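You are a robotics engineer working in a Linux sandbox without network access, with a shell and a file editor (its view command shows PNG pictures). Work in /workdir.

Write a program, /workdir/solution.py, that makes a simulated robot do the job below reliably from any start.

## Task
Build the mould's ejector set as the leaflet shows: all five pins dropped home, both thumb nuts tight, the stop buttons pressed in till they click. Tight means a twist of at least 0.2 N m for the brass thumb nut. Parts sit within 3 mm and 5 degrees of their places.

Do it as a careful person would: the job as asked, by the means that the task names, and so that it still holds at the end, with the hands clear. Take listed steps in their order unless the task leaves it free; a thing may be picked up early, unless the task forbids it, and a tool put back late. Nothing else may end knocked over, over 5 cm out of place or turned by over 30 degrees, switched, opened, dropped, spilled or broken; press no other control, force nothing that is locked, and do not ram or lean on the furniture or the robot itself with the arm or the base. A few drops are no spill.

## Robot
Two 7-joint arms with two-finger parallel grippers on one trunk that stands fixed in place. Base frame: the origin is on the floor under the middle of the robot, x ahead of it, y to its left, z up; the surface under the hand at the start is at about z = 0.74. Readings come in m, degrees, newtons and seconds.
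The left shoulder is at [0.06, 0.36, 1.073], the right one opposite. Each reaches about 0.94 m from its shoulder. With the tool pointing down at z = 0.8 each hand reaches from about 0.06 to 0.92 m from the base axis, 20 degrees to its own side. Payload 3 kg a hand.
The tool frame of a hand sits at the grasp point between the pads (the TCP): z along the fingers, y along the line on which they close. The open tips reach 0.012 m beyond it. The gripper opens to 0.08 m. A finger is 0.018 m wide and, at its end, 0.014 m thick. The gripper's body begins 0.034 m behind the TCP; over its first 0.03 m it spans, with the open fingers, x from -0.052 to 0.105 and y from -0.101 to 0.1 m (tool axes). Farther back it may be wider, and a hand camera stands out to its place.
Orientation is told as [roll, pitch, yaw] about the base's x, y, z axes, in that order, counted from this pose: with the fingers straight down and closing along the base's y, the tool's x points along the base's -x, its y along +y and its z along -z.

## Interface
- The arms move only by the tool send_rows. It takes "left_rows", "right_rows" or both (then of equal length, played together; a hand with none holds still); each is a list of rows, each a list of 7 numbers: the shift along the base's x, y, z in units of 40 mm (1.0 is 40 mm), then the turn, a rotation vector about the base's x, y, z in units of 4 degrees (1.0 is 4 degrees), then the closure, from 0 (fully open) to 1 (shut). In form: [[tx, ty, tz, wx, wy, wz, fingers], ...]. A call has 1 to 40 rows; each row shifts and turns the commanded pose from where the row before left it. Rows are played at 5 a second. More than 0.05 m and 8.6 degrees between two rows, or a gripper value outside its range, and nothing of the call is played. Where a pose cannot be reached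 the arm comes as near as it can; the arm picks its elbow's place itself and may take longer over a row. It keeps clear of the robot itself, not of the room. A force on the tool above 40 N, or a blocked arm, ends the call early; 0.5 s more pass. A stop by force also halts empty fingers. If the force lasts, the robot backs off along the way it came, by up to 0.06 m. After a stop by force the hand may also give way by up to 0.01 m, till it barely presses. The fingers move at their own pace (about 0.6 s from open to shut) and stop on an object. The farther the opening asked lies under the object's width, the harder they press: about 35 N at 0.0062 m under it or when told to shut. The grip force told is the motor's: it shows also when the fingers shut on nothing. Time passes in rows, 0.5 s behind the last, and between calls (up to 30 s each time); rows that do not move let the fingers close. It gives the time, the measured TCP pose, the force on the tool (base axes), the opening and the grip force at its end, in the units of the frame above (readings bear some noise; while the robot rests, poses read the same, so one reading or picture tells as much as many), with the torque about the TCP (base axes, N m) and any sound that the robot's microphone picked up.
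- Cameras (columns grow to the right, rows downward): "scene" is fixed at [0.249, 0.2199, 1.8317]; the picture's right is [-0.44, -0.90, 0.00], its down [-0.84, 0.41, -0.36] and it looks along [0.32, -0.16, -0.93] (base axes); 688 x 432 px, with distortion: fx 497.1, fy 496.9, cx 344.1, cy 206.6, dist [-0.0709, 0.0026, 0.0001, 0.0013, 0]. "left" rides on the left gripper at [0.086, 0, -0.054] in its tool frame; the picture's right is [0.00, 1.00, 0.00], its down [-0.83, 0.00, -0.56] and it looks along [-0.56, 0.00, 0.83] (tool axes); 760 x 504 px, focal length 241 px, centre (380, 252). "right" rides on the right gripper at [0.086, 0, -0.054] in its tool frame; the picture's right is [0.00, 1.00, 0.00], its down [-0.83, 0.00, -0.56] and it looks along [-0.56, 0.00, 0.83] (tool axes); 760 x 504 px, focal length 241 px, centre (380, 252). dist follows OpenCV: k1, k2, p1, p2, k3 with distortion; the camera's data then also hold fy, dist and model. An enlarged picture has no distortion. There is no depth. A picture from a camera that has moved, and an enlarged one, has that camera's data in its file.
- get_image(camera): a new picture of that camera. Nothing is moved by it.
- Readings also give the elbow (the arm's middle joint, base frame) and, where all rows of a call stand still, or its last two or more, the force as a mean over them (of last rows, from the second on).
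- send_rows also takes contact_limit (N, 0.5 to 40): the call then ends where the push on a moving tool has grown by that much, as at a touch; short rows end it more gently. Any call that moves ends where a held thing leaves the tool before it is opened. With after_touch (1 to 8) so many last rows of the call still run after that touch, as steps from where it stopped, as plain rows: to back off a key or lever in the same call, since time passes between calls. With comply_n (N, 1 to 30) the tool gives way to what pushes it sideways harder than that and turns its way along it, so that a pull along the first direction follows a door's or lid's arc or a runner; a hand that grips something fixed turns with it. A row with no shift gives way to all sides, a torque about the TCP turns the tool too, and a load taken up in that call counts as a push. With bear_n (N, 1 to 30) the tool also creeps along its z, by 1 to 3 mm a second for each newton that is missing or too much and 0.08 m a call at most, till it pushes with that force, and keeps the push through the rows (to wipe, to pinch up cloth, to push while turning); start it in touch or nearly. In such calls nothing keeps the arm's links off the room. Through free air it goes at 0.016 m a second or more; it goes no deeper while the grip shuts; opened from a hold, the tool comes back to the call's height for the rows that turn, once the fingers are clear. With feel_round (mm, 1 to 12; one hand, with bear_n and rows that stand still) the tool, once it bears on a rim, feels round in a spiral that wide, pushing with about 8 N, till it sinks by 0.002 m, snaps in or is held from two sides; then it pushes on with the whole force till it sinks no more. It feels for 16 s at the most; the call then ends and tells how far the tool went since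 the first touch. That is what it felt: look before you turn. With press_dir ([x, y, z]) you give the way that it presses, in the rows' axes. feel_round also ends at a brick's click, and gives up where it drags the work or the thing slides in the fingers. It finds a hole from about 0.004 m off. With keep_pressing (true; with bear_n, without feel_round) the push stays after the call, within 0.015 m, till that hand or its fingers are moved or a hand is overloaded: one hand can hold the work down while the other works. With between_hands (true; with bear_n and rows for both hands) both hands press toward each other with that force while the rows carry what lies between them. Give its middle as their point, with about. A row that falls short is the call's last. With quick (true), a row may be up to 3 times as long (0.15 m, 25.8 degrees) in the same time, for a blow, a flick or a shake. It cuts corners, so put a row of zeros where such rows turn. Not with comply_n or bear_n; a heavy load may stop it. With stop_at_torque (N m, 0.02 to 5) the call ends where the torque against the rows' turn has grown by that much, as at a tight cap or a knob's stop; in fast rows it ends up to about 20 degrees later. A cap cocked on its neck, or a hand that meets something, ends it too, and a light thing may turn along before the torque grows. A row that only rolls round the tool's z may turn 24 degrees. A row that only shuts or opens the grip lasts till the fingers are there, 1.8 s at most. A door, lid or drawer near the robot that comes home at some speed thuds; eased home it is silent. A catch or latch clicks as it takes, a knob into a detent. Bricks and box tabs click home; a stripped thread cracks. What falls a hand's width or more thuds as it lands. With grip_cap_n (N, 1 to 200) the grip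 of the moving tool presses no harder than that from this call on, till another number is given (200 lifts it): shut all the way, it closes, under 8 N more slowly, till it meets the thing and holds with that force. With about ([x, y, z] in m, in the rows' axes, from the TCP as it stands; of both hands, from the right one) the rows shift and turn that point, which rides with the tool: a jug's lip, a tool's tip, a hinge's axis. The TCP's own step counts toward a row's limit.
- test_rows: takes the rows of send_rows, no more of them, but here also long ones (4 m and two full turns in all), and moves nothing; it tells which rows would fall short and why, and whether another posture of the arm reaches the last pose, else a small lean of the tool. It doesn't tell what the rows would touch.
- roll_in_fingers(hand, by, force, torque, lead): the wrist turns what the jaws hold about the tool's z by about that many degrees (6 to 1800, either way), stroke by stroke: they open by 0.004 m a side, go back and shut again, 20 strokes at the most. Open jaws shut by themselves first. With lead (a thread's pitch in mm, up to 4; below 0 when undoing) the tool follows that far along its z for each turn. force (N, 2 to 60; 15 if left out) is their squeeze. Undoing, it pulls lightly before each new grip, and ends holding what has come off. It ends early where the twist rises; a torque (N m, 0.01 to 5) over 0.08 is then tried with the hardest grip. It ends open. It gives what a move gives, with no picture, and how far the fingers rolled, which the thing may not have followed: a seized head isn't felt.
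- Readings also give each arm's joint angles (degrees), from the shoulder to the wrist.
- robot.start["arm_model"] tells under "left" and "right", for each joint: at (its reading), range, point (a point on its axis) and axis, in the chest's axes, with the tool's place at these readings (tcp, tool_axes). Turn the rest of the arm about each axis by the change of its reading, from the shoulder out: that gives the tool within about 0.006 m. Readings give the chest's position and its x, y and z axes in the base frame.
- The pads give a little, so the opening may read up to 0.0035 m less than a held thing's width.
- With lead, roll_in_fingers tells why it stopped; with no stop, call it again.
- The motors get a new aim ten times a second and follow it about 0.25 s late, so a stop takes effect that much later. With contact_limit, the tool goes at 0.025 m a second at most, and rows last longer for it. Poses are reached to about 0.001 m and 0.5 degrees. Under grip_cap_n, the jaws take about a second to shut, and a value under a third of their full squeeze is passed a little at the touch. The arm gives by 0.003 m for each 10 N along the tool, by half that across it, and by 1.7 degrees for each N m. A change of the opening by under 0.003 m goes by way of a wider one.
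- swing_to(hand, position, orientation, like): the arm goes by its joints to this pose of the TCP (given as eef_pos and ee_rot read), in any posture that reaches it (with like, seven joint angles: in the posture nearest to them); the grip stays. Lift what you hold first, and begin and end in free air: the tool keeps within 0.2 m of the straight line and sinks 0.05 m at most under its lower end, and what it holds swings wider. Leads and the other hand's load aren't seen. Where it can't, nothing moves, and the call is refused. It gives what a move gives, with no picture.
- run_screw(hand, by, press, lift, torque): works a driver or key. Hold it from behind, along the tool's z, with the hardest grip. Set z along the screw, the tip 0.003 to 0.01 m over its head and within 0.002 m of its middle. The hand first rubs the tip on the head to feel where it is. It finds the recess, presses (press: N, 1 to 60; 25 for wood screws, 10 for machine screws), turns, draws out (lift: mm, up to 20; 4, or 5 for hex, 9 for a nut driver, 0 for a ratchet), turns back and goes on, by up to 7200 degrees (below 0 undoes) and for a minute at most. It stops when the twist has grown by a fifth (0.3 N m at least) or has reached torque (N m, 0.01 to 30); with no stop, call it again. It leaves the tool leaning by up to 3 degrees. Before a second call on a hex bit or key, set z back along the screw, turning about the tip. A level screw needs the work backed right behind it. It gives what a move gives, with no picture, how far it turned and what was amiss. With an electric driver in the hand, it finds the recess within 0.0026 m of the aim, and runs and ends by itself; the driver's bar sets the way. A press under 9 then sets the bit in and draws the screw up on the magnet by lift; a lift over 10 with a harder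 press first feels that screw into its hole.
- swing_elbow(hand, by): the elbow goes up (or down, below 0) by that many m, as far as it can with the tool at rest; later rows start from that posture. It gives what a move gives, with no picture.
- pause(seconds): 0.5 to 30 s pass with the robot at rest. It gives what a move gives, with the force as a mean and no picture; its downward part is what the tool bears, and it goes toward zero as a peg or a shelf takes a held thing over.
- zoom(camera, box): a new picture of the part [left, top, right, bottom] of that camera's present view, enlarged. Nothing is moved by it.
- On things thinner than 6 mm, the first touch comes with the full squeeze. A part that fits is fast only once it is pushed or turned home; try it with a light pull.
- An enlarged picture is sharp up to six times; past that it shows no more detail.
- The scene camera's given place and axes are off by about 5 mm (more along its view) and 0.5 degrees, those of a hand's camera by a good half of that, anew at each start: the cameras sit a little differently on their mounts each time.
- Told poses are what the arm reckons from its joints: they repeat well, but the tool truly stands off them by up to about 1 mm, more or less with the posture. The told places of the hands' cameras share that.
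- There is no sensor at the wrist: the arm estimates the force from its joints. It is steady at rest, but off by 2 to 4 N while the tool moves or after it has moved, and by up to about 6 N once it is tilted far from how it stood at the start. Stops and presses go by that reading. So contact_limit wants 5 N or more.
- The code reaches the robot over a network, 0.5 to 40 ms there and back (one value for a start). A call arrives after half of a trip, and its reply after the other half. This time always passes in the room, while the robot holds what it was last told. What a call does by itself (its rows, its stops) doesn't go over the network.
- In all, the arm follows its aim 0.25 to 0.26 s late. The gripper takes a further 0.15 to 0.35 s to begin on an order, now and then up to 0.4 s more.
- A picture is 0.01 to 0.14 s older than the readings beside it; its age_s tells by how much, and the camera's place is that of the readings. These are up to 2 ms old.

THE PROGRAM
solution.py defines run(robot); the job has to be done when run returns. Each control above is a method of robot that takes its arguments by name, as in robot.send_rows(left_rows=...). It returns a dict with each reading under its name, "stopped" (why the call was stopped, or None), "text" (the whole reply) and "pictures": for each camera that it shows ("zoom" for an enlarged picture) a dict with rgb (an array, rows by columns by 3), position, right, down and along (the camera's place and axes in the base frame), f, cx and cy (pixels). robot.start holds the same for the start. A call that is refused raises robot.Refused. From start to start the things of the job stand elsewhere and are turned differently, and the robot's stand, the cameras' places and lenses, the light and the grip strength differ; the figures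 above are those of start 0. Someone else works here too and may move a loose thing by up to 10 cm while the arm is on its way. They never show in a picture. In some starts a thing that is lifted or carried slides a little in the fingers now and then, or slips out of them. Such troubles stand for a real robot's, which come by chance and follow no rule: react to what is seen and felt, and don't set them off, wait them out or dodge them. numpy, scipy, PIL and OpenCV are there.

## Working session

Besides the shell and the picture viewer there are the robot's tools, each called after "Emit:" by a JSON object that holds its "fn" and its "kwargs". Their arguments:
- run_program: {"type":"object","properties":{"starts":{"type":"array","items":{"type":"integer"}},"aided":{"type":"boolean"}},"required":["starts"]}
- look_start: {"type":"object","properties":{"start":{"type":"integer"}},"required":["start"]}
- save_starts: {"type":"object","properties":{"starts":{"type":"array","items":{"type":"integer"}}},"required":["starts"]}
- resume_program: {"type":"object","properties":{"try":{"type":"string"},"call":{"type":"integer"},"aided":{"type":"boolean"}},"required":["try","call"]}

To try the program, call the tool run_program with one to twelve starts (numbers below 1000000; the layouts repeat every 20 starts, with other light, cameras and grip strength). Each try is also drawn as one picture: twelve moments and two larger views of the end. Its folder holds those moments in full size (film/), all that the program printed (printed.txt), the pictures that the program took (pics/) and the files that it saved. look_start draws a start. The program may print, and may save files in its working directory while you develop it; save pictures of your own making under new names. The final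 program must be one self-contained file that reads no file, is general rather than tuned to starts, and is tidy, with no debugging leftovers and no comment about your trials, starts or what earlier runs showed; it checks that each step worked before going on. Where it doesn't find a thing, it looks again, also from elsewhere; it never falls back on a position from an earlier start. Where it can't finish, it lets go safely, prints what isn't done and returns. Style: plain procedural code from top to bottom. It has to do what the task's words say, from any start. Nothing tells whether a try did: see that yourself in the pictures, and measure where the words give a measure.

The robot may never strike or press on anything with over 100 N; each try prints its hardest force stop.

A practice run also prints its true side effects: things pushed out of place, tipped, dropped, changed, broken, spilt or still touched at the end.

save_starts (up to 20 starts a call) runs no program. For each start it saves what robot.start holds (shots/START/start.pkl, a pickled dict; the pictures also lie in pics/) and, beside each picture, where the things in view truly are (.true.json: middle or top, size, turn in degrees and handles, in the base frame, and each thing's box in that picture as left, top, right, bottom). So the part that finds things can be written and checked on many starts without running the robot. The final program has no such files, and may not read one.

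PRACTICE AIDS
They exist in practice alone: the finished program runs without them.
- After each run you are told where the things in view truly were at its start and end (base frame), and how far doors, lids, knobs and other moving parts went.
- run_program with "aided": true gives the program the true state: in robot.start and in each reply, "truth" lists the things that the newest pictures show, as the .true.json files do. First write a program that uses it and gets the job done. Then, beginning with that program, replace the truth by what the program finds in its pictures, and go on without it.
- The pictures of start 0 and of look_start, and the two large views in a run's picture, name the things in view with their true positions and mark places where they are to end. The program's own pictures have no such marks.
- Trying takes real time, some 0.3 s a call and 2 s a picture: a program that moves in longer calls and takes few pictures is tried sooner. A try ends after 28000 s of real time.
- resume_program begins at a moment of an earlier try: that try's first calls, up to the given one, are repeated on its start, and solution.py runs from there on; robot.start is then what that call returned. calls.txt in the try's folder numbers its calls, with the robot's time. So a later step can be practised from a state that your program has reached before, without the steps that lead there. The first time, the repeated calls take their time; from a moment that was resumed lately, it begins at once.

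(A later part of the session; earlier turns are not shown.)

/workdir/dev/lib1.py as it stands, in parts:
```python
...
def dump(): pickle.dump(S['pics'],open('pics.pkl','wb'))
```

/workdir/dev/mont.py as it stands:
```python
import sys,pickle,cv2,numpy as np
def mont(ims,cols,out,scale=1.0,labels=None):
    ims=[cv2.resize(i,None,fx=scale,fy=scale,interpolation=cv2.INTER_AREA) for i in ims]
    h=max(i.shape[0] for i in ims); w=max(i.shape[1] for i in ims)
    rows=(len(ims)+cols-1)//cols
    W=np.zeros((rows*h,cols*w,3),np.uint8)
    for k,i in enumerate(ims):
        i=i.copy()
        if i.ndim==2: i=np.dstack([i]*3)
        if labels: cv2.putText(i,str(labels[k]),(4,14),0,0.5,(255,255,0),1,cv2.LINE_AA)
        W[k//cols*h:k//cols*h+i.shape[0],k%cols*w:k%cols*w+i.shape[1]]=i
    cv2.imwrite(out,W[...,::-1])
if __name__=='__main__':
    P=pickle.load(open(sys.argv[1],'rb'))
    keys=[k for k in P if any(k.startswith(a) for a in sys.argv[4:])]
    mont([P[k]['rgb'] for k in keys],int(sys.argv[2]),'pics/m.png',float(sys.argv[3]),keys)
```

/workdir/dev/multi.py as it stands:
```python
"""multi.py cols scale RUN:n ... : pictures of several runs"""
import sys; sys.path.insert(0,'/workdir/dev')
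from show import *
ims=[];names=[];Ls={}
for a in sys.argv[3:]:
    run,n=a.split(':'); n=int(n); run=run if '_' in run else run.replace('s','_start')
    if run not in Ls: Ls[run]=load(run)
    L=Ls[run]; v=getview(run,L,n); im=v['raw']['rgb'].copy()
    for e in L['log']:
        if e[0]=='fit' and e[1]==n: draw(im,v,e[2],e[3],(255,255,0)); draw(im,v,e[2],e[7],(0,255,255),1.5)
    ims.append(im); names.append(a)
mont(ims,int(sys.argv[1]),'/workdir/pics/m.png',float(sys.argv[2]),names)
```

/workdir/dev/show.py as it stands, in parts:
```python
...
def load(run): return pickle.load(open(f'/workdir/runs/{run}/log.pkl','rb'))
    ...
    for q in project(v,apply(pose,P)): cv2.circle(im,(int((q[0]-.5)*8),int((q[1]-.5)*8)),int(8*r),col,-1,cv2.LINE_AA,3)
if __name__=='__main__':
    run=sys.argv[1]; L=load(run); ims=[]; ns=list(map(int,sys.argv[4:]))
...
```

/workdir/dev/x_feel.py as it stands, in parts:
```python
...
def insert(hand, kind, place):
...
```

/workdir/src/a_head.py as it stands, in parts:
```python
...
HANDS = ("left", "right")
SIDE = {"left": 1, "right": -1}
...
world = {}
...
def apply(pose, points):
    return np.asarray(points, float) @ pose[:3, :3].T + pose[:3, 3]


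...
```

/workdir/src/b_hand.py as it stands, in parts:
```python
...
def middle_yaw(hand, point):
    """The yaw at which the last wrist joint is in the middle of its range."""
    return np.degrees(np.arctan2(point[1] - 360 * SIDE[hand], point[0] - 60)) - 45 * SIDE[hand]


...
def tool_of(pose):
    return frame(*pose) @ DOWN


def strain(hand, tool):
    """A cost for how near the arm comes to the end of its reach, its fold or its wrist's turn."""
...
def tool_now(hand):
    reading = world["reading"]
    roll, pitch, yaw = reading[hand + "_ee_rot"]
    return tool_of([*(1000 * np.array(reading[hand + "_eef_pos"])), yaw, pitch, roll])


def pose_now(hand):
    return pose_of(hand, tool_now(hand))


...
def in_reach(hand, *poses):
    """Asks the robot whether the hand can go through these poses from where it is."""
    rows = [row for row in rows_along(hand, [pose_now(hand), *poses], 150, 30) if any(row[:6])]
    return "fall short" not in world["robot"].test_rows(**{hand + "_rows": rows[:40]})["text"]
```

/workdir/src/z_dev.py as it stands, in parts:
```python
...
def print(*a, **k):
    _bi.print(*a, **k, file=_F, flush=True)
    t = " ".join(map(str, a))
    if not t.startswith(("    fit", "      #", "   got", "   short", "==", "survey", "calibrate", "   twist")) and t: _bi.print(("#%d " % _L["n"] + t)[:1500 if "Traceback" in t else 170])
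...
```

```bash
cd /workdir; for r in 24 34 39 27; do echo "--- $r"; grep -h "short\|felt\|feel\|sank\|sink" runs/025_start$r/detail.txt | cut -c1-250 | head -48; done
```

```text
--- 24
   short spring 0 2.0 -2.5 53.3
      #194 send_rows the left tool went since the first touch: [-0.0027, 0.0023, -0.053] | stopped in row 3 (left hand): it sank and bears again, or is held from two sides; the commanded pose is now the measured one
   short feel spring [-0.8 -0.   0.3 -0.1 -1.4  0.4] t 8.6 [0.3, 0.1, 0.4]
   short spring 0 -2.4 2.3 53.5
      #223 send_rows the right tool went since the first touch: [0.0009, 0.0003, -0.0217] | stopped in row 3 (right hand): it sank and bears again, or is held from two sides; the commanded pose is now the measured one
   short feel spring [-0.5  2.3 30.  -0.1  3.2  0.1] t 4.9 [1.2, -1.0, 2.8]
   short spring 1 0 0 0.6
   short red 0 0.4 -2.9 22.9
      #254 send_rows the left tool went since the first touch: [-0.0021, 0.0025, -0.0232] | stopped in row 3 (left hand): it sank and bears again, or is held from two sides; the commanded pose is now the measured one
   short feel red [-1.  -0.6 -0.1 -0.4  0.2 -0.3] t 4.6 [2.6, 0.0, -4.5]
   short pin 0 -0.1 -3.2 51.1
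      #278 send_rows the right tool went since the first touch: [0.0022, 0.0008, -0.0541] | stopped in row 3 (right hand): it sank and bears again, or is held from two sides; the commanded pose is now the measured one
   short feel pin [ 1.9 -1.4 -3.2  0.  -0.9  1. ] t 11.5 [-0.1, 0.0, 1.3]
   short pin 0 -2.1 -1.2 51.9
      #297 send_rows the right tool went since the first touch: [0.0013, 0.0024, -0.0547] | stopped in row 3 (right hand): it sank and bears again, or is held from two sides; the commanded pose is now the measured one
   short feel pin [-0.1  1.  -3.   0.2  0.3 -0. ] t 6.9 [-0.4, 0.3, 0.9]
   short pin 0 -1.0 -3.0 51.5
      #320 send_rows the right tool went since the first touch: [-0.001, 0.0025, -0.0539] | stopped in row 3 (right hand): it sank and bears again, or is held from two sides; the commanded pose is now the measured one
   short feel pin [-1.7 -0.6 -2.6  0.1 -0.2 -0.1] t 10.7 [0.1, 2.0, 1.1]
   short pin 0 -0.4 2.5 0.4
   short sprue 0 -0.5 -2.8 51.8
      #363 send_rows the right tool went since the first touch: [0.001, 0.0027, -0.0551] | stopped in row 3 (right hand): it sank and bears again, or is held from two sides; the commanded pose is now the measured one
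   short feel sprue [-0.6  0.7 -3.1  0.2  0.4 -0.1] t 8.9 [-0.9, 0.0, 2.2]
   short green 0 -2.1 0.1 0.3
   short nut 0 -0.5 -3.2 4.8
      #406 send_rows the right tool went since the first touch: [0.0012, 0.0028, -0.005] | stopped in row 3 (right hand): it sank and bears again, or is held from two sides; the commanded pose is now the measured one
   short feel nut [ 1.2 -0.2 -0.2  0.1  0.1  0.2] t 9.8 [0.4, 2.1, 0.5]
   short nut 0 -1.5 -1.9 4.8
      #491 send_rows the right tool went since the first touch: [0.0013, 0.0023, -0.0051] | stopped in row 3 (right hand): it sank and bears again, or is held from two sides; the commanded pose is now the measured one
   short feel nut [ 0.9  0.4 -0.5  0.3  0.   0.5] t 7.0 [-1.5, 0.0, 1.4]
   short button 0 0.5 3.2 8.2
      #565 send_rows the right tool went since the first touch: [-0.0018, -0.003, -0.0086] | heard: snap | stopped in row 3 (right hand): it sank and bears again, or is held from two sides; the commanded pose is now the measured one
   short feel button [-0.6  0.2 -0.6 -0.1  0.   0.3] t 6.7 [-0.9, 0.2, 1.0]
   short button 0 -0.8 -2.3 7.6
      #592 send_rows the right tool went since the first touch: [0.0017, 0.0027, -0.0087] | heard: snap | stopped in row 3 (right hand): it sank and bears again, or is held from two sides; the commanded pose is now the measured one
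   short feel button [ 1.1 -0.  -1.5 -0.2 -0.4  0. ] t 4.4 [-0.6, 0.6, -0.8]
   short rail 0 -2.0 -1.8 0.3
   short rail 0 1.9 -2.5 12.7
      #635 send_rows the left tool went since the first touch: [-0.0018, 0.0023, -0.0128] | stopped in row 3 (left hand): it sank and bears again, or is held from two sides; the commanded pose is now the measured one
   short feel rail [ 0.5 -0.7 -0.2 -0.4  0.7 -0.8] t 4.7 [-1.3, -1.1, -5.9]
--- 34
   short spring 0 2.5 -1.2 53.1
      #189 send_rows the left tool went since the first touch: [-0.0022, 0.002, -0.0529] | stopped in row 3 (left hand): it sank and bears again, or is held from two sides; the commanded pose is now the measured one
   short feel spring [ 0.4  0.4 -0.1 -0.1  0.  -0.1] t 6.2 [-0.1, 1.6, 0.4]
   short spring 0 2.5 -0.0 53.4
      #218 send_rows the right tool went since the first touch: [-0.0026, -0.0004, -0.053] | stopped in row 3 (right hand): it sank and bears again, or is held from two sides; the commanded pose is now the measured one
   short feel spring [-0.  -0.3  0.1  0.2 -0.3  0.1] t 6.5 [1.0, 0.3, -0.3]
   short red 0 2.4 -0.9 23.2
      #245 send_rows the left tool went since the first touch: [-0.0028, 0.0011, -0.0236] | stopped in row 3 (left hand): it sank and bears again, or is held from two sides; the commanded pose is now the measured one
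   short feel red [-0.2 -0.3 -0.6  0.1 -0.2  0.2] t 4.8 [0.6, 0.1, -2.9]
   short pin 0 -3.0 -1.1 51.8
      #265 send_rows the right tool went since the first touch: [0.0003, 0.0011, -0.0545] | stopped in row 3 (right hand): it sank and bears again, or is held from two sides; the commanded pose is now the measured one
   short feel pin [-2.   0.3 -3.2  0.3  0.  -0.9] t 14.0 [1.0, 0.0, 1.9]
   short pin 0 -1.7 -1.5 0.3
   short pin 0 0.1 2.1 51.7
      #303 send_rows the right tool went since the first touch: [-0.0002, -0.0026, -0.0548] | stopped in row 3 (right hand): it sank and bears again, or is held from two sides; the commanded pose is now the measured one
   short feel pin [ 0.2 -0.  -3.3  0.   0.3  0.1] t 7.8 [0.7, 0.0, 1.9]
   short pin 0 -0.4 3.0 51.9
      #323 send_rows the right tool went since the first touch: [0.0016, -0.002, -0.0547] | stopped in row 3 (right hand): it sank and bears again, or is held from two sides; the commanded pose is now the measured one
   short feel pin [ 1.7  1.1 -3.8 -0.4  0.1 -0.1] t 10.1 [-0.3, 0.5, 0.4]
   short sprue 0 1.8 -2.7 54.5
      #341 send_rows the right tool went since the first touch: [-0.0009, 0.002, -0.0579] | stopped in row 3 (right hand): it sank and bears again, or is held from two sides; the commanded pose is now the measured one
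   short feel sprue [ 1.1 -0.5 -3.4 -0.1  0.3  0.3] t 7.1 [0.8, -0.6, -0.2]
   short green 0 1.1 2.1 10.0
      #365 send_rows the left tool went since the first touch: [-0.001, -0.0004, 0.0001] | stopped in row 3 (left hand): it sank and bears again, or is held from two sides; the commanded pose is now the measured one
   short feel green [-0.5  0.4  0.4 -0.4  0.1  0.1] t 5.9 [1.0, 0.8, -3.0]
   short nut 0 -2.5 0.3 4.7
      #385 send_rows the left tool went since the first touch: [0.0045, 0.0002, -0.0052] | stopped in row 3 (left hand): it sank and bears again, or is held from two sides; the commanded pose is now the measured one
   short feel nut [ 1.6  0.4 -0.4 -0.1  0.2  0.1] t 12.4 [1.2, -0.2, -0.8]
   short nut 0 -1.8 1.7 4.6
      #457 send_rows the left tool went since the first touch: [0.0028, -0.002, -0.0051] | stopped in row 3 (left hand): it sank and bears again, or is held from two sides; the commanded pose is now the measured one
   short feel nut [ 0.8 -0.1 -0.6 -0.4  0.3 -0.2] t 10.7 [0.2, 1.4, 0.8]
   short button 0 -2.4 0.4 8.4
      #537 send_rows the right tool went since the first touch: [0.0027, -0.0014, -0.0084] | heard: snap | stopped in row 3 (right hand): it sank and bears again, or is held from two sides; the commanded pose is now the measured one
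   short feel button [-0.2 -0.8 -0.5 -0.2 -0.2 -0. ] t 5.0 [1.2, -0.2, 0.5]
   short button 0 2.6 -0.8 8.3
      #557 send_rows the right tool went since the first touch: [-0.0038, 0.0015, -0.0083] | heard: snap | stopped in row 3 (right hand): it sank and bears again, or is held from two sides; the commanded pose is now the measured one
   short feel button [-0.4  0.7 -0.7  0.3  0.2  0.6] t 5.6 [2.0, 0.5, 1.0]
   short rail 0 -1.0 -2.0 12.5
      #577 send_rows the left tool went since the first touch: [0.001, 0.002, -0.0129] | stopped in row 3 (left hand): it sank and bears again, or is held from two sides; the commanded pose is now the measured one
   short feel rail [ 0.2 -0.5 -0.5 -0.4  0.5  0.4] t 4.4 [0.1, 0.6, -2.6]
   short rail 0 2.2 0.7 11.5
      #617 send_rows the left tool went since the first touch: [-0.0013, -0.0006, -0.0117] | stopped in row 3 (left hand): it sank and bears again, or is held from two sides; the commanded pose is now the measured one
   short feel rail [ 0.1  0.2 -0.3  0.1 -0.2  0.2] t 3.1 [1.0, 0.6, -4.3]
--- 39
   short spring 0 2.1 0.2 50.6
      #192 send_rows the left tool went since the first touch: [-0.0002, 0.0005, -0.0525] | stopped in row 3 (left hand): it sank and bears again, or is held from two sides; the commanded pose is now the measured one
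   short feel spring [ 1.2  0.1 -2.8 -0.2 -0.4  0.2] t 5.0 [1.2, -1.8, -0.4]
   short spring 0 2.2 0.7 53.4
      #215 send_rows the right tool went since the first touch: [-0.0022, -0.0021, -0.0531] | stopped in row 3 (right hand): it sank and bears again, or is held from two sides; the commanded pose is now the measured one
   short feel spring [-0.1 -1.   0.4 -0.2 -0.  -0. ] t 6.2 [0.6, 2.4, 3.1]
   short red 0 -0.8 -2.4 23.6
      #238 send_rows the left tool went since the first touch: [0.001, 0.0021, -0.0234] | stopped in row 3 (left hand): it sank and bears again, or is held from two sides; the commanded pose is now the measured one
   short feel red [ 0.5 -0.5 -0.  -0.1 -0.1  0.3] t 5.3 [2.7, -0.1, -1.9]
   short pin 0 -0.4 -3.1 51.0
      #263 send_rows the right tool went since the first touch: [-0.0003, 0.0035, -0.0542] | stopped in row 3 (right hand): it sank and bears again, or is held from two sides; the commanded pose is now the measured one
   short feel pin [-1.2  0.7 -3.3  0.1 -0.5  0.1] t 8.9 [-2.3, 0.4, 4.6]
   short pin 0 1.9 1.2 52.1
      #285 send_rows the right tool went since the first touch: [-0.0031, -0.0019, -0.054] | stopped in row 3 (right hand): it sank and bears again, or is held from two sides; the commanded pose is now the measured one
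   short feel pin [-0.8  0.4 -2.8 -0.1  0.3 -0.1] t 12.7 [0.2, 1.7, 1.1]
   short pin 0 2.2 -0.4 51.9
      #305 send_rows the right tool went since the first touch: [-0.0027, 0.0001, -0.0557] | stopped in row 3 (right hand): it sank and bears again, or is held from two sides; the commanded pose is now the measured one
   short feel pin [-0.1 -0.2 -3.7 -0.2  0.1 -0.1] t 8.3 [0.7, 1.2, 2.6]
   short pin 0 2.5 -1.1 51.9
      #327 send_rows the right tool went since the first touch: [-0.0013, 0.0014, -0.0553] | stopped in row 3 (right hand): it sank and bears again, or is held from two sides; the commanded pose is now the measured one
   short feel pin [ 1.7  0.8 -3.8 -0.2  0.4 -0.1] t 6.7 [-0.1, 2.4, 0.8]
   short sprue 0 -2.4 1.0 52.6
      #348 send_rows the right tool went since the first touch: [0.0024, -0.0018, -0.0557] | stopped in row 3 (right hand): it sank and bears again, or is held from two sides; the commanded pose is now the measured one
   short feel sprue [ 0.4 -1.  -3.3 -0.1 -0.3 -0.1] t 7.7 [-0.3, 3.3, 2.5]
   short green 0 1.4 -1.8 24.3
      #372 send_rows the left tool went since the first touch: [-0.0004, 0.0027, -0.0229] | stopped in row 3 (left hand): it sank and bears again, or is held from two sides; the commanded pose is now the measured one
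   short feel green [ 1.   0.3  1.1  0.1  0.  -0.2] t 10.4 [-0.1, -0.6, -1.5]
   short nut 0 2.2 -0.3 4.7
      #397 send_rows the right tool went since the first touch: [-0.0007, 0.0007, -0.0042] | stopped in row 3 (right hand): it sank and bears again, or is held from two sides; the commanded pose is now the measured one
   short feel nut [ 0.9  0.8 -0.5 -0.1 -0.1 -0.7] t 6.5 [-1.1, -0.2, 2.9]
   short nut 0 -1.0 2.8 4.6
      #475 send_rows the right tool went since the first touch: [0.0005, -0.0011, -0.0049] | stopped in row 3 (right hand): it sank and bears again, or is held from two sides; the commanded pose is now the measured one
   short feel nut [-0.2  1.5 -0.3  0.4  0.1  0.7] t 8.8 [-0.5, 0.0, 0.9]
   short button 0 2.2 -0.3 9.0
      #553 send_rows the right tool went since the first touch: [-0.0029, 0.0009, -0.0086] | heard: snap | stopped in row 3 (right hand): it sank and bears again, or is held from two sides; the commanded pose is now the measured one
   short feel button [ 0.3  0.7  0.1 -0.1  0.5  0.3] t 4.5 [0.8, 1.6, 3.0]
   short button 0 -2.4 -0.3 8.1
      #577 send_rows the right tool went since the first touch: [0.0029, 0.0005, -0.0086] | heard: snap | stopped in row 3 (right hand): it sank and bears again, or is held from two sides; the commanded pose is now the measured one
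   short feel button [ 0.2  0.4 -0.7 -0.2  0.   0. ] t 4.7 [0.7, 1.6, 3.6]
   short rail 0 2.6 -1.7 13.0
      #601 send_rows the left tool went since the first touch: [-0.002, 0.0021, -0.013] | stopped in row 3 (left hand): it sank and bears again, or is held from two sides; the commanded pose is now the measured one
   short feel rail [ 0.6 -0.6 -0.2 -0.3 -0.4 -0. ] t 4.3 [2.6, 1.1, -2.4]
   short rail 0 -2.4 1.6 12.8
      #667 send_rows the left tool went since the first touch: [0.0018, -0.0015, -0.0129] | stopped in row 3 (left hand): it sank and bears again, or is held from two sides; the commanded pose is now the measured one
   short feel rail [ 0.7 -0.7 -0.1 -0.3 -0.3  0.1] t 3.7 [0.9, -1.3, -4.0]
--- 27
   short spring 0 1.3 1.5 -0.0
   short spring 0 -2.8 -0.6 0.5
   short red 0 2.9 -1.5 23.3
      #219 send_rows the right tool went since the first touch: [-0.0023, 0.0018, -0.0233] | stopped in row 3 (right hand): it sank and bears again, or is held from two sides; the commanded pose is now the measured one
   short feel red [ 0.9 -0.  -0.3 -0.1 -0.1 -0.1] t 4.7 [-2.2, -1.3, -3.6]
   short pin 0 -2.3 2.1 51.9
      #239 send_rows the right tool went since the first touch: [-0.0004, 0.0011, -0.0387] | stopped in row 3 (right hand): it sank and bears again, or is held from two sides; the commanded pose is now the measured one
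   short feel pin [-3.1  3.5 12.6 -0.5 -0.9 -2.1] t 18.3 [-1.2, -0.8, -1.2]
   short pin 1 0 0 49.8
   short pin 2 0 0 49.9
   short pin 3 0.7 0 49.7
   short pin 4 -0.7 0 49.7
   short pin 5 0 0.7 49.7
   short pin 6 0 -0.7 49.7
   short pin 7 1.4 0 49.6
   short pin 8 -1.4 0 48.9
```

```bash
cd /workdir; cat > dev/reach.py <<'E'
import pickle,glob,re,numpy as np,sys,collections
exec(open('/workdir/src/a_head.py').read()); exec(open('/workdir/src/b_hand.py').read())
np.set_printoptions(precision=0,suppress=True,linewidth=200)
def unit(v): return v/np.linalg.norm(v)
def joints(hand,tool):
    flange=apply(tool,(0,0,-207))-(60,360*SIDE[hand],1073); z=tool[:3,2]
    arm=unit(flange)
    for _ in range(4):
        offset=unit(arm-(arm@z)*z); wrist=flange-88*offset; L=np.linalg.norm(wrist); w=wrist/L
        up=unit(np.array([0,0,1.])-w[2]*w)
        b=np.arccos(np.clip((392.8**2+L*L-326.6**2)/(2*392.8*L),-1,1))+np.radians(12.1)
        arm=np.cos(b)*w-np.sin(b)*up
    bend=np.degrees(np.arccos(arm@z)); 
    twist=np.degrees(np.arctan2(offset@tool[:3,1],-offset@tool[:3,0]))
    n=np.cross(w,up); a6=unit(np.cross(arm,z)); roll=np.degrees(np.arctan2(np.cross(-n,a6)@arm,-n@a6))
    return L,roll,bend,twist
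if __name__=='__main__':
    D=[x for f in glob.glob('/workdir/runs/025*/map.pkl') for x in pickle.load(open(f,'rb'))]
    c=collections.Counter(); rows=[]
    for pose,t in D:
        ok='fall short' not in t
        why=re.sub(r'[-\d.]+','#',t)[:170]; c[why]+=1
        j=joints('left',tool_of(pose)); tw=pose[3]-middle_yaw('left',pose)
        rows.append((ok,pose[4],tw,*j,strain('left',tool_of(pose))<np.inf,t))
    for k,v in c.most_common(8): print(v,k)
    print(len(rows),sum(r[0] for r in rows))
    pickle.dump(rows,open('/workdir/dev/reach.pkl','wb'))
    import matplotlib
E
python3 dev/reach.py 2>&1 | tail -14; python3 - <<'E'
import pickle,numpy as np,sys
sys.path.insert(0,'/workdir/dev')
from reach import *
L=pickle.load(open('/workdir/runs/024_start22/log.pkl','rb'))
k=0
for e in L['log']:
    if e[0]=='call' and e[2]=='send_rows' and e[1]%45==0:
        r=e[4]; world['reading']=r
        for h in HANDS:
            print(h,np.array(r[h+'_joint angles']),np.array(joints(h,tool_now(h))), round(pose_now(h)[3]-middle_yaw(h,pose_now(h))))
E
```

```text
543 every row is in reach
37 left hand would fall short: row #, # (row #: the arm is stretched; short by # m and # degrees; no clear posture reaches the last pose from here)
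27 left hand would fall short: row #, # (row #: the arm is stretched; short by # m and # degrees; no clear posture reaches the last pose from here; it does with the tool tur
21 left hand would fall short: row #, #, # (row #: the arm is stretched; short by # m and # degrees; no clear posture reaches the last pose from here)
9 left hand would fall short: row #, # (row #: the arm would meet the robot's body; short by # m and # degrees; another posture of the arm reaches the last pose)
7 left hand would fall short: row # (row #: the arm is stretched; short by # m and # degrees; no clear posture reaches the last pose from here; it does with the tool turned
5 left hand would fall short: row #, #, # (row #: joint # at its end (# is at the shoulder); short by # m and # degrees; no clear posture reaches the last pose from here; i
5 left hand would fall short: row #, #, #, # (row #: the arm is stretched; short by # m and # degrees; no clear posture reaches the last pose from here)
694 543
Traceback (most recent call last):
  File "/workdir/dev/reach.py", line 28, in <module>
    import matplotlib
ModuleNotFoundError: No module named 'matplotlib'
left [ 11. -30. -32. 143. -17.  64.  -9.] [381.   0.  62.  24.] 21
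right [35. 47. -4. 74.  4. 59. 46.] [659.   0.  59.  48.] -93
left [ 46.  34. -17. 103.  14.  45. -64.] [568.  -0.  44.  56.] -11
right [ 16. -32. -35. 143. -20.  65.  -6.] [379.  -0.  62. -23.] -22
left [ 16. -32. -36. 143. -20.  65.  -6.] [380.   0.  62.  23.] 22
right [ 10. -30. -30. 143. -17.  64.  -9.] [379.  -0.  62. -23.] -22
left [ 25. -36. -43. 142. -26.  68.  -2.] [381.   0.  62.  24.] 21
right [40. 40. -8. 88.  6. 53. 84.] [621.  -0.  53.  87.] -132
left [ 25. -36. -43. 142. -26.  68.  -2.] [381.   0.  62.  24.] 21
right [   6.   46.   35.   86.  -30.   57. -137.] [ 620.   -0.   52. -153.] 108
left [ 25. -36. -43. 142. -26.  68.  -2.] [381.   0.  62.  24.] 21
right [  -2.   42.   44.  100.  -36.   54. -157.] [ 573.    0.   47. -178.] 133
left [ 21.  29. -33. 123.  28.  34.  10.] [475.   0.  31. -29.] 74
right [-28. -26.   4. 144.   2.  62. -25.] [381.  -0.  62. -24.] -21
```

```bash
cd /workdir; python3 - <<'E'
import pickle,numpy as np,re,collections
R=pickle.load(open('/workdir/dev/reach.pkl','rb'))
print('old strain vs truth',collections.Counter((r[0],bool(r[7])) for r in R))
print('unreachable with L<700:')
for r in sorted([r for r in R if not r[0] and r[3]<700],key=lambda r:r[3]):
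    print(' p%4d tw%5d | L%4d roll%5d bend%4d twist%5d old %d'%r[1:8], re.search(r'\(row \d+: ([^;]*;[^;]*)',r[8]).group(1)[:75], 'OTHER' if 'another posture' in r[8] else '')
ok=np.array([r[1:7] for r in R if r[0]]); print('reachable ranges',ok.min(0).round(),ok.max(0).round())
print(np.sort(ok[:,2])[[0,1,2,3,5,10,-10,-5,-3,-2,-1]].round()); print(np.sort(ok[:,4])[[0,1,2,3,5,10,-10,-5,-3,-2,-1]].round());print(np.sort(abs(ok[:,3]))[-12:].round())
E
```

```text
old strain vs truth Counter({(True, True): 445, (False, False): 141, (True, False): 98, (False, True): 10})
unreachable with L<700:
 p  62 tw -142 | L 121 roll -163 bend  47 twist   -4 old 0 joint 4 at its end (1 is at the shoulder); short by 0.016 m and 19.0 degree 
 p  62 tw -127 | L 121 roll  164 bend  47 twist    4 old 0 joint 4 at its end (1 is at the shoulder); short by 0.004 m and 3.0 degrees 
 p  62 tw -102 | L 129 roll  113 bend  55 twist   14 old 0 joint 4 at its end (1 is at the shoulder); short by 0.016 m and 14.0 degree 
 p -45 tw   32 | L 139 roll -148 bend  19 twist  169 old 0 joint 4 at its end (1 is at the shoulder); short by 0.008 m and 1.0 degrees 
 p -45 tw   29 | L 145 roll -144 bend  20 twist  166 old 0 joint 4 at its end (1 is at the shoulder); short by 0.009 m and 1.0 degrees 
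 p   0 tw -157 | L 150 roll    0 bend  25 twist -157 old 0 the arm would meet the robot's body; short by 0.011 m and 12.0 degrees OTHER
 p -45 tw   25 | L 156 roll -139 bend  23 twist  162 old 0 the arm would meet the robot's body; short by 0.004 m and 1.0 degrees 
 p   0 tw   98 | L 160 roll    0 bend  24 twist  -53 old 0 joint 2, 4 at its end (1 is at the shoulder); short by 0.05 m and 0.0 degre OTHER
 p  45 tw -102 | L 163 roll  118 bend  29 twist   27 old 0 joint 4 at its end (1 is at the shoulder); short by 0.006 m and 3.0 degrees 
 p  25 tw  -52 | L 164 roll   45 bend  36 twist   47 old 0 the arm would meet the robot's body; short by 0.008 m and 4.0 degrees OTHER
 p  45 tw -159 | L 167 roll -132 bend  25 twist  -21 old 0 the arm would meet the robot's body; short by 0.009 m and 10.0 degrees 
 p  25 tw  -51 | L 169 roll   45 bend  36 twist   47 old 0 the arm would meet the robot's body; short by 0.005 m and 3.0 degrees OTHER
 p -45 tw  103 | L 182 roll   81 bend  43 twist -149 old 0 joint 4 at its end (1 is at the shoulder); short by 0.015 m and 5.0 degrees OTHER
 p -45 tw   52 | L 187 roll  168 bend  57 twist  176 old 0 the arm would meet the robot's body; short by 0.054 m and 9.0 degrees 
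 p   0 tw -135 | L 187 roll    0 bend   1 twist -179 old 0 joint 4, 7 at its end (1 is at the shoulder); short by 0.02 m and 9.0 degre OTHER
 p  45 tw  -96 | L 189 roll  123 bend  43 twist    2 old 0 joint 4 at its end (1 is at the shoulder); short by 0.016 m and 11.0 degree OTHER
 p  45 tw  -70 | L 191 roll   74 bend  47 twist   29 old 0 joint 4 at its end (1 is at the shoulder); short by 0.01 m and 6.0 degrees OTHER
 p  45 tw  -95 | L 194 roll  109 bend  33 twist   27 old 0 the arm would meet the robot's body; short by 0.05 m and 16.0 degrees OTHER
 p -45 tw   57 | L 196 roll  161 bend  42 twist -178 old 0 the arm would meet the robot's body; short by 0.055 m and 11.0 degrees 
 p  45 tw -110 | L 202 roll  134 bend  26 twist   19 old 0 joint 4 at its end (1 is at the shoulder); short by 0.009 m and 9.0 degrees 
 p  25 tw -165 | L 204 roll  -80 bend   8 twist  -43 old 0 joint 2, 4 at its end (1 is at the shoulder); short by 0.004 m and 3.0 degr OTHER
 p -62 tw   56 | L 216 roll  159 bend  66 twist  177 old 0 the arm would meet the robot's body; short by 0.02 m and 4.0 degrees OTHER
 p  45 tw  -59 | L 221 roll   77 bend  45 twist    5 old 0 joint 4 at its end (1 is at the shoulder); short by 0.024 m and 9.0 degrees OTHER
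 p  45 tw -137 | L 227 roll -176 bend  51 twist    0 old 0 joint 4, 5 at its end (1 is at the shoulder); short by 0.016 m and 13.0 deg 
 p -45 tw   10 | L 228 roll -133 bend  49 twist -173 old 0 the arm would meet the robot's body; short by 0.042 m and 9.0 degrees OTHER
 p -25 tw   30 | L 230 roll  -71 bend  10 twist -157 old 0 joint 2, 4 at its end (1 is at the shoulder); short by 0.108 m and 10.0 deg OTHER
 p  45 tw -150 | L 231 roll -156 bend  39 twist   -3 old 0 the arm would meet the robot's body; short by 0.012 m and 15.0 degrees OTHER
 p  25 tw  -98 | L 233 roll   81 bend  11 twist   48 old 0 the arm would meet the robot's body; short by 0.01 m and 11.0 degrees OTHER
 p  62 tw -163 | L 233 roll -132 bend  64 twist    2 old 0 joint 4, 5 at its end (1 is at the shoulder); short by 0.018 m and 17.0 deg OTHER
 p  45 tw  152 | L 235 roll  -82 bend  45 twist   -7 old 0 joint 4 at its end (1 is at the shoulder); short by 0.014 m and 6.0 degrees OTHER
 p  25 tw -153 | L 237 roll -160 bend  25 twist    0 old 0 joint 4 at its end (1 is at the shoulder); short by 0.019 m and 15.0 degree OTHER
 p -45 tw   10 | L 247 roll -134 bend  47 twist -176 old 0 the arm would meet the robot's body; short by 0.015 m and 5.0 degrees OTHER
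 p  25 tw  -74 | L 253 roll   96 bend  21 twist   18 old 0 the arm would meet the robot's body; short by 0.016 m and 7.0 degrees OTHER
 p -62 tw   34 | L 262 roll -162 bend  61 twist  179 old 0 joint 1, 5 at its end (1 is at the shoulder); short by 0.019 m and 0.0 degr OTHER
 p -62 tw  -16 | L 275 roll  -88 bend  62 twist  178 old 1 joint 6, 7 at its end (1 is at the shoulder); short by 0.021 m and 6.0 degr OTHER
 p -25 tw   53 | L 277 roll  166 bend  12 twist -174 old 0 joint 4 at its end (1 is at the shoulder); short by 0.021 m and 3.0 degrees OTHER
 p  25 tw -168 | L 290 roll  -74 bend  11 twist  -41 old 0 the arm would meet the robot's body; short by 0.06 m and 0.0 degrees OTHER
 p   0 tw   43 | L 330 roll    0 bend   5 twist -178 old 0 joint 4 at its end (1 is at the shoulder); short by 0.05 m and 5.0 degrees OTHER
 p   0 tw -157 | L 342 roll    0 bend   7 twist   22 old 0 joint 4, 7 at its end (1 is at the shoulder); short by 0.007 m and 5.0 degr OTHER
 p   0 tw  -75 | L 348 roll    0 bend   7 twist  -59 old 0 joint 4 at its end (1 is at the shoulder); short by 0.02 m and 10.0 degrees OTHER
 p -45 tw   85 | L 361 roll  123 bend  39 twist -170 old 1 the arm would meet the robot's body; short by 0.015 m and 0.0 degrees 
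 p  62 tw -142 | L 399 roll -169 bend  53 twist   -1 old 1 joint 5 at its end (1 is at the shoulder); short by 0.025 m and 18.0 degree 
 p -62 tw   94 | L 420 roll  108 bend  55 twist -162 old 1 the arm would meet the robot's body; short by 0.015 m and 2.0 degrees OTHER
 p  62 tw -149 | L 420 roll -156 bend  45 twist   -7 old 0 joint 2, 5 at its end (1 is at the shoulder); short by 0.022 m and 1.0 degr OTHER
 p  62 tw -132 | L 464 roll  176 bend  40 twist    1 old 1 joint 5 at its end (1 is at the shoulder); short by 0.069 m and 0.0 degrees 
 p  62 tw -155 | L 505 roll -148 bend  43 twist  -12 old 0 joint 2, 5 at its end (1 is at the shoulder); short by 0.012 m and 1.0 degr OTHER
 p  45 tw  -31 | L 507 roll   43 bend  67 twist   36 old 1 the arm would meet the other arm; short by 0.006 m and 2.0 degrees OTHER
 p  45 tw  -43 | L 530 roll   50 bend  63 twist   43 old 1 the arm would meet the other arm; short by 0.008 m and 3.0 degrees 
 p -45 tw  100 | L 551 roll   85 bend  38 twist -139 old 1 the arm would meet the robot's body; short by 0.015 m and 0.0 degrees 
 p -62 tw   49 | L 575 roll  171 bend  31 twist -175 old 1 joint 2, 5 at its end (1 is at the shoulder); short by 0.042 m and 1.0 degr 
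 p -62 tw  144 | L 638 roll   53 bend  87 twist -136 old 1 the arm would meet the other arm; short by 0.042 m and 6.0 degrees 
reachable ranges [ -62. -170.  190. -172.    0. -180.] [ 62. 169. 742. 179. 125. 180.]
[190. 204. 224. 228. 230. 243. 712. 719. 721. 722. 742.]
[  0.   2.   5.   5.   5.   8. 102. 111. 124. 124. 125.]
[162. 163. 164. 165. 165. 166. 170. 172. 174. 178. 178. 179.]
```

```bash
cd /workdir; cat dev/show.py; cat dev/lay.py | head -30; ls shots | head -30 | tr '\n' ' '; python3 - <<'E'
import pickle,glob,numpy as np,collections
S=collections.defaultdict(list)
for f in glob.glob('/workdir/runs/02[145]*/log.pkl'):
    L=pickle.load(open(f,'rb'))
    for e in L['log']:
        if e[0]=='fit': S[(e[2],tuple(e[4]))].append(e[8])
for k in sorted(S): print(k,len(S[k]),np.percentile(S[k],[0,2,10,50]).round(2))
E
```

```text
"""show.py RUN cols scale n1 n2 ... : pictures by call number with the fits drawn"""
import pickle,sys,glob,cv2,numpy as np
sys.path.insert(0,'/workdir/dev')
from mont import mont
exec(''.join(open(f).read() for f in sorted(glob.glob('/workdir/src/[a-y]_*.py'))))
np.set_printoptions(precision=2,suppress=True,linewidth=170)
def load(run): return pickle.load(open(f'/workdir/runs/{run}/log.pkl','rb'))
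def getview(run,L,n,corr=None):
    _,_,hand,pic,tool,op,c,bal=[e for e in L['log'] if e[0]=='view' and e[1]==n][0]
    fs=sorted((f for f in glob.glob(f'/workdir/runs/{run}/pics/*.png') if not f.split('/')[-1].startswith('000_')),key=lambda f:int(f.split('/')[-1].split('_')[0]))
    order=[e[1] for e in L['log'] if e[0]=='call' and e[2] in('zoom','get_image')]
    f=fs[len(fs)-len(order)+order.index(n)]
    pic=dict(pic,rgb=cv2.imread(f)[...,::-1].copy())
    world.setdefault('correction',{})[hand]=c if corr is None else corr; world.setdefault('balance',{})[hand]=bal
    world.setdefault('things',{k:[] for k in SIZE})
    return develop(hand,pic,tool,op)
def draw(im,v,kind,pose,col,r=1):
    P,_=edges(kind,apply(inverse(pose),v['at']))
    for q in project(v,apply(pose,P)): cv2.circle(im,(int((q[0]-.5)*8),int((q[1]-.5)*8)),int(8*r),col,-1,cv2.LINE_AA,3)
if __name__=='__main__':
    run=sys.argv[1]; L=load(run); ims=[]; ns=list(map(int,sys.argv[4:]))
    for n in ns:
        v=getview(run,L,n); im=v['raw']['rgb'].copy()
        for e in L['log']:
            if e[0]=='fit' and e[1]==n:
                draw(im,v,e[2],e[3],(255,255,0)); draw(im,v,e[2],e[7],(0,255,255),1.5)
        ims.append(im)
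    mont(ims,int(sys.argv[2]),'/workdir/pics/m.png',float(sys.argv[3]),ns)
import json,pickle,numpy as np,cv2,sys
sys.path.insert(0,'dev')
from mont import mont
def things(s):
    th={}
    for c in ['scene','left','right']:
        for t in json.load(open(f'shots/{s}/pics/000_{c}.true.json'))['things']:
            th[(t['name'],tuple(t['centre']))]=t
    return list(th.values())
def box(c,yaw,x0,x1,y0,y1):
    a=np.radians(yaw); R=np.array([[np.cos(a),-np.sin(a)],[np.sin(a),np.cos(a)]])
    return np.array([[x0,y0],[x1,y0],[x1,y1],[x0,y1]])@R.T+np.array(c[:2])
def gap(A,B):
    best=-9
    for Q in (A,B):
        for i in range(2):
            e=Q[i+1]-Q[i]; n=np.array([-e[1],e[0]])/np.hypot(*e)
            a=A@n;b=B@n; best=max(best,a.min()-b.max(),b.min()-a.max())
    return best
if __name__=='__main__':
  ims=[]
  for s in range(20):
    T=things(s); im=np.full((330,600,3),255,np.uint8)
    px=lambda Q:np.int32(np.c_[(0.6-Q[:,1])*500,(0.9-Q[:,0])*500])
    for t in T:
        t['poly']=box(t['centre'],t['yaw'],-t['size'][0]/2,t['size'][0]/2,-t['size'][1]/2,t['size'][1]/2)
        col={'red':(255,0,0),'gre':(0,160,0),'die':(0,0,255),'bra':(200,150,0)}.get(t['name'][:3],(90,90,90))
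        cv2.fillPoly(im,[px(t['poly'])],col)
    out=[]
    for t in T:
0 1 10 11 12 13 14 15 16 17 18 19 2 3 4 5 6 7 8 9 ('button', (1, 0.3, 0.3, 0, 0.3, 0)) 44 [0.   0.   0.   0.77]
('button', (3, 3, 0, 0, 0, 0)) 38 [0.48 0.48 0.55 0.62]
('core', (4, 4, 1.2, 1.5, 0, 0)) 105 [0.24 0.27 0.4  0.83]
('green', (3, 3, 0, 1.5, 0, 0)) 22 [0.47 0.53 0.62 0.8 ]
('green', (4, 4, 1.2, 1.5, 0, 0)) 82 [0.52 0.57 0.62 0.79]
('green', (5, 5, 0, 3, 0, 0)) 22 [0.66 0.66 0.7  0.84]
('green', (7, 0.5, 7, 0.3, 7, 0.3)) 24 [0.59 0.66 0.8  0.98]
('nut', (1, 0.3, 0.3, 0, 0.3, 0)) 53 [0. 0. 0. 0.]
('nut', (3, 3, 0, 0, 0, 0)) 41 [0.   0.32 0.45 0.5 ]
('nut', (5, 5, 0, 0, 0, 0)) 53 [0.45 0.47 0.48 0.52]
('pin', (1, 0.3, 0.3, 0, 0.3, 0)) 111 [0.   0.   0.45 0.88]
('pin', (3, 3, 0, 0, 0, 0)) 99 [0.   0.   0.63 0.78]
('rack', (8, 8, 0, 3, 0, 0)) 166 [0.13 0.18 0.88 0.97]
('rack', (14, 14, 0, 4, 0, 0)) 68 [0.2  0.52 0.78 0.96]
('rack', (18, 18, 0, 4, 0, 0)) 106 [0.71 0.77 0.88 0.97]
('rail', (3, 3, 0, 1.5, 0, 0)) 39 [0.77 0.78 0.82 0.91]
('rail', (5, 5, 0, 3, 0, 0)) 40 [0.74 0.79 0.85 0.94]
('rail', (7, 0.5, 7, 0.3, 7, 0.3)) 49 [0.75 0.8  0.84 0.9 ]
('red', (3, 3, 0, 1.5, 0, 0)) 27 [0.76 0.78 0.8  0.91]
('red', (4, 4, 1.2, 1.5, 0, 0)) 133 [0.46 0.56 0.65 0.81]
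('red', (5, 5, 0, 3, 0, 0)) 27 [0.72 0.72 0.76 0.81]
('red', (7, 0.5, 7, 0.3, 7, 0.3)) 29 [0.69 0.75 0.86 0.94]
('spring', (1, 0.3, 0.3, 0, 0.3, 0)) 61 [0.  0.  0.  0.3]
('spring', (3, 3, 0, 0, 0, 0)) 70 [0.   0.12 0.32 0.53]
('spring', (5, 5, 0, 0, 0, 0)) 76 [0.23 0.31 0.39 0.55]
('sprue', (1, 0.3, 0.3, 0, 0.3, 0)) 25 [0.   0.17 0.51 0.83]
('sprue', (3, 3, 0, 0, 0, 0)) 22 [0.61 0.61 0.66 0.84]
```

```bash
cd /workdir; grep -h "fit.* red \|== green" runs/024_start22/detail.txt runs/024_start32/detail.txt | cut -c1-60 | head -30; grep -h "fit.*spring" runs/024_start36/detail.txt runs/025_start22/detail.txt | cut -c1-100
```

```text
    fit #71 red [-0.07 -1.3   0.  ] [0.   0.   0.02] share 0
    fit #73 red [-0.1  -0.35  0.  ] [0.   0.   0.04] share 0
    fit #86 red held [-0.17 -0.31  0.01] [-0.1  -0.04 -0.05]
    fit #104 red [-0.5  -0.36  0.17] [ 0.    0.   -0.02] sha
    fit #120 red [-0.13 -0.22  0.33] [ 0.    0.   -0.24] sha
    fit #135 red [-0.23 -0.68 -0.14] [ 0.    0.   -0.17] sha
    fit #155 red [-0.2  -0.5   0.32] [ 0.    0.   -0.05] sha
    fit #172 red [-0.07 -0.45 -0.07] [ 0.    0.   -0.03] sha
== green (0, 0, 855.0)  #179 t=291
    fit #190 red [-0.36 -0.5  -0.5 ] [ 0.    0.   -0.03] sha
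    fit #71 red [0.01 1.05 0.  ] [0.  0.  0.1] share 0.80 [6
    fit #73 red [ 0.55 -1.68  0.  ] [ 0.    0.   -0.13] shar
    fit #93 red [0.09 1.12 0.  ] [ 0.    0.   -0.07] share 0
    fit #95 red [ 1.15 -1.68 -0.  ] [0.   0.   0.02] share 0
    fit #103 red held [-0.93  0.89  0.14] [0.58 0.61 0.06] s
    fit #123 red [ 0.38 -0.26 -0.14] [ 0.    0.   -0.05] sha
    fit #146 red [ 0.53 -0.22 -0.42] [0.   0.   0.04] share 
    fit #164 red [ 0.57 -0.2  -0.16] [ 0.    0.   -0.12] sha
    fit #184 red [ 0.88 -0.78 -0.24] [ 0.    0.   -0.09] sha
    fit #203 red [ 0.3  -0.28 -0.51] [ 0.    0.   -0.07] sha
== green (0, 0, 855.0)  #211 t=328
    fit #222 red [-0.92 -0.48  0.17] [0.   0.   1.01] share 
    fit #30 spring [-0.46 -0.46  0.  ] [0. 0. 0.] share 0.52 [ 620.2 -342.   740. ] 0.1s
    fit #32 spring [-1.24  0.33  0.  ] [0. 0. 0.] share 0.53 [ 619.  -341.7  740. ] 0.1s
    fit #42 spring [-0.29 -0.32  0.  ] [0. 0. 0.] share 0.47 [494.8 -78.  740. ] 0.1s
    fit #44 spring [-0.31 -1.01  0.  ] [0. 0. 0.] share 0.42 [494.5 -79.  740. ] 0.1s
    fit #51 spring held [0. 0. 0.] [ 0.  0. -0.] share 0.00 [518.5  17.  877.9] 0.0s
    fit #72 spring [-1.36 -4.03  0.  ] [0. 0. 0.] share 0.41 [ 687.2 -360.3  740. ] 0.1s
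    fit #74 spring [-2.06  3.69  0.  ] [0. 0. 0.] share 0.23 [ 685.1 -356.6  740. ] 0.1s
    fit #76 spring [-0.75 -3.37  0.  ] [0. 0. 0.] share 0.30 [ 687.6 -359.7  740. ] 0.1s
    fit #78 spring [-3.03 -0.32  0.  ] [0. 0. 0.] share 0.32 [ 684.6 -360.   740. ] 0.1s
    fit #85 spring [0.7  2.69 0.  ] [0. 0. 0.] share 0.34 [ 691.7 -373.8  740. ] 0.1s
    fit #87 spring [-2.38 -3.38  0.  ] [0. 0. 0.] share 0.30 [ 689.4 -377.2  740. ] 0.1s
    fit #89 spring [1.75 0.19 0.  ] [0. 0. 0.] share 0.39 [ 692.6 -376.3  740. ] 0.1s
    fit #91 spring [-4.4  -1.42  0.  ] [0. 0. 0.] share 0.39 [ 688.2 -377.8  740. ] 0.1s
    fit #98 spring [-1.38  0.8   0.  ] [0. 0. 0.] share 0.44 [ 689.9 -376.1  740. ] 0.1s
    fit #100 spring [-1.36 -1.59  0.  ] [0. 0. 0.] share 0.36 [ 688.6 -377.7  740. ] 0.1s
    fit #107 spring [-3.99  1.8   0.  ] [0. 0. 0.] share 0.33 [ 692.9 -398.2  740. ] 0.1s
    fit #109 spring [0. 0. 0.] [0. 0. 0.] share 0.00 [ 692.9 -398.2  740. ] 0.1s
    fit #174 spring [-0.96 -0.27  0.  ] [0. 0. 0.] share 0.52 [ 515.8 -256.3  740. ] 0.1s
    fit #176 spring [-2.41 -0.08  0.  ] [0. 0. 0.] share 0.48 [ 513.4 -256.3  740. ] 0.1s
    fit #183 spring held [-0.67 -0.35 -0.07] [-0.   -0.83 -0.  ] share 0.47 [555.5  22.2 878.3] 0.1s
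    fit #194 spring [-1.06  0.35  0.  ] [0. 0. 0.] share 0.55 [ 527.5 -459.1  740. ] 0.1s
    fit #196 spring [-1.69 -0.3   0.  ] [0. 0. 0.] share 0.53 [ 525.8 -459.4  740. ] 0.1s
    fit #216 spring [-0.54  2.14  0.  ] [0. 0. 0.] share 0.34 [ 618.9 -362.3  740. ] 0.1s
    fit #218 spring [-2.98 -2.89  0.  ] [0. 0. 0.] share 0.34 [ 615.9 -365.2  740. ] 0.1s
    fit #225 spring [0.62 0.31 0.  ] [0. 0. 0.] share 0.39 [ 620.9 -361.3  740. ] 0.1s
    fit #227 spring [-0.47 -0.14  0.  ] [0. 0. 0.] share 0.35 [ 620.5 -361.4  740. ] 0.1s
    fit #236 spring [-0.   -0.11  0.  ] [0. 0. 0.] share 0.42 [ 620.4 -360.2  740. ] 0.1s
    fit #238 spring [-3.48 -2.36  0.  ] [0. 0. 0.] share 0.38 [ 616.9 -362.5  740. ] 0.1s
    fit #246 spring [-0.6   2.67  0.  ] [0. 0. 0.] share 0.48 [ 621.4 -362.1  740. ] 0.1s
    fit #248 spring [-4.1  -2.66  0.  ] [0. 0. 0.] share 0.36 [ 617.3 -364.8  740. ] 0.1s
    fit #255 spring [5.39 2.92 0.  ] [0. 0. 0.] share 0.23 [ 625.8 -359.1  740. ] 0.1s
    fit #257 spring [-3.31 -3.12  0.  ] [0. 0. 0.] share 0.30 [ 622.5 -362.2  740. ] 0.1s
```

```bash
cd /workdir; python3 dev/multi.py 3 0.66 025s22:216 025s22:218 025s22:196 024s22:172 024s32:203 024s22:190 024s36:72 024s36:74 024s32:247
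```

```text
(no output)
```

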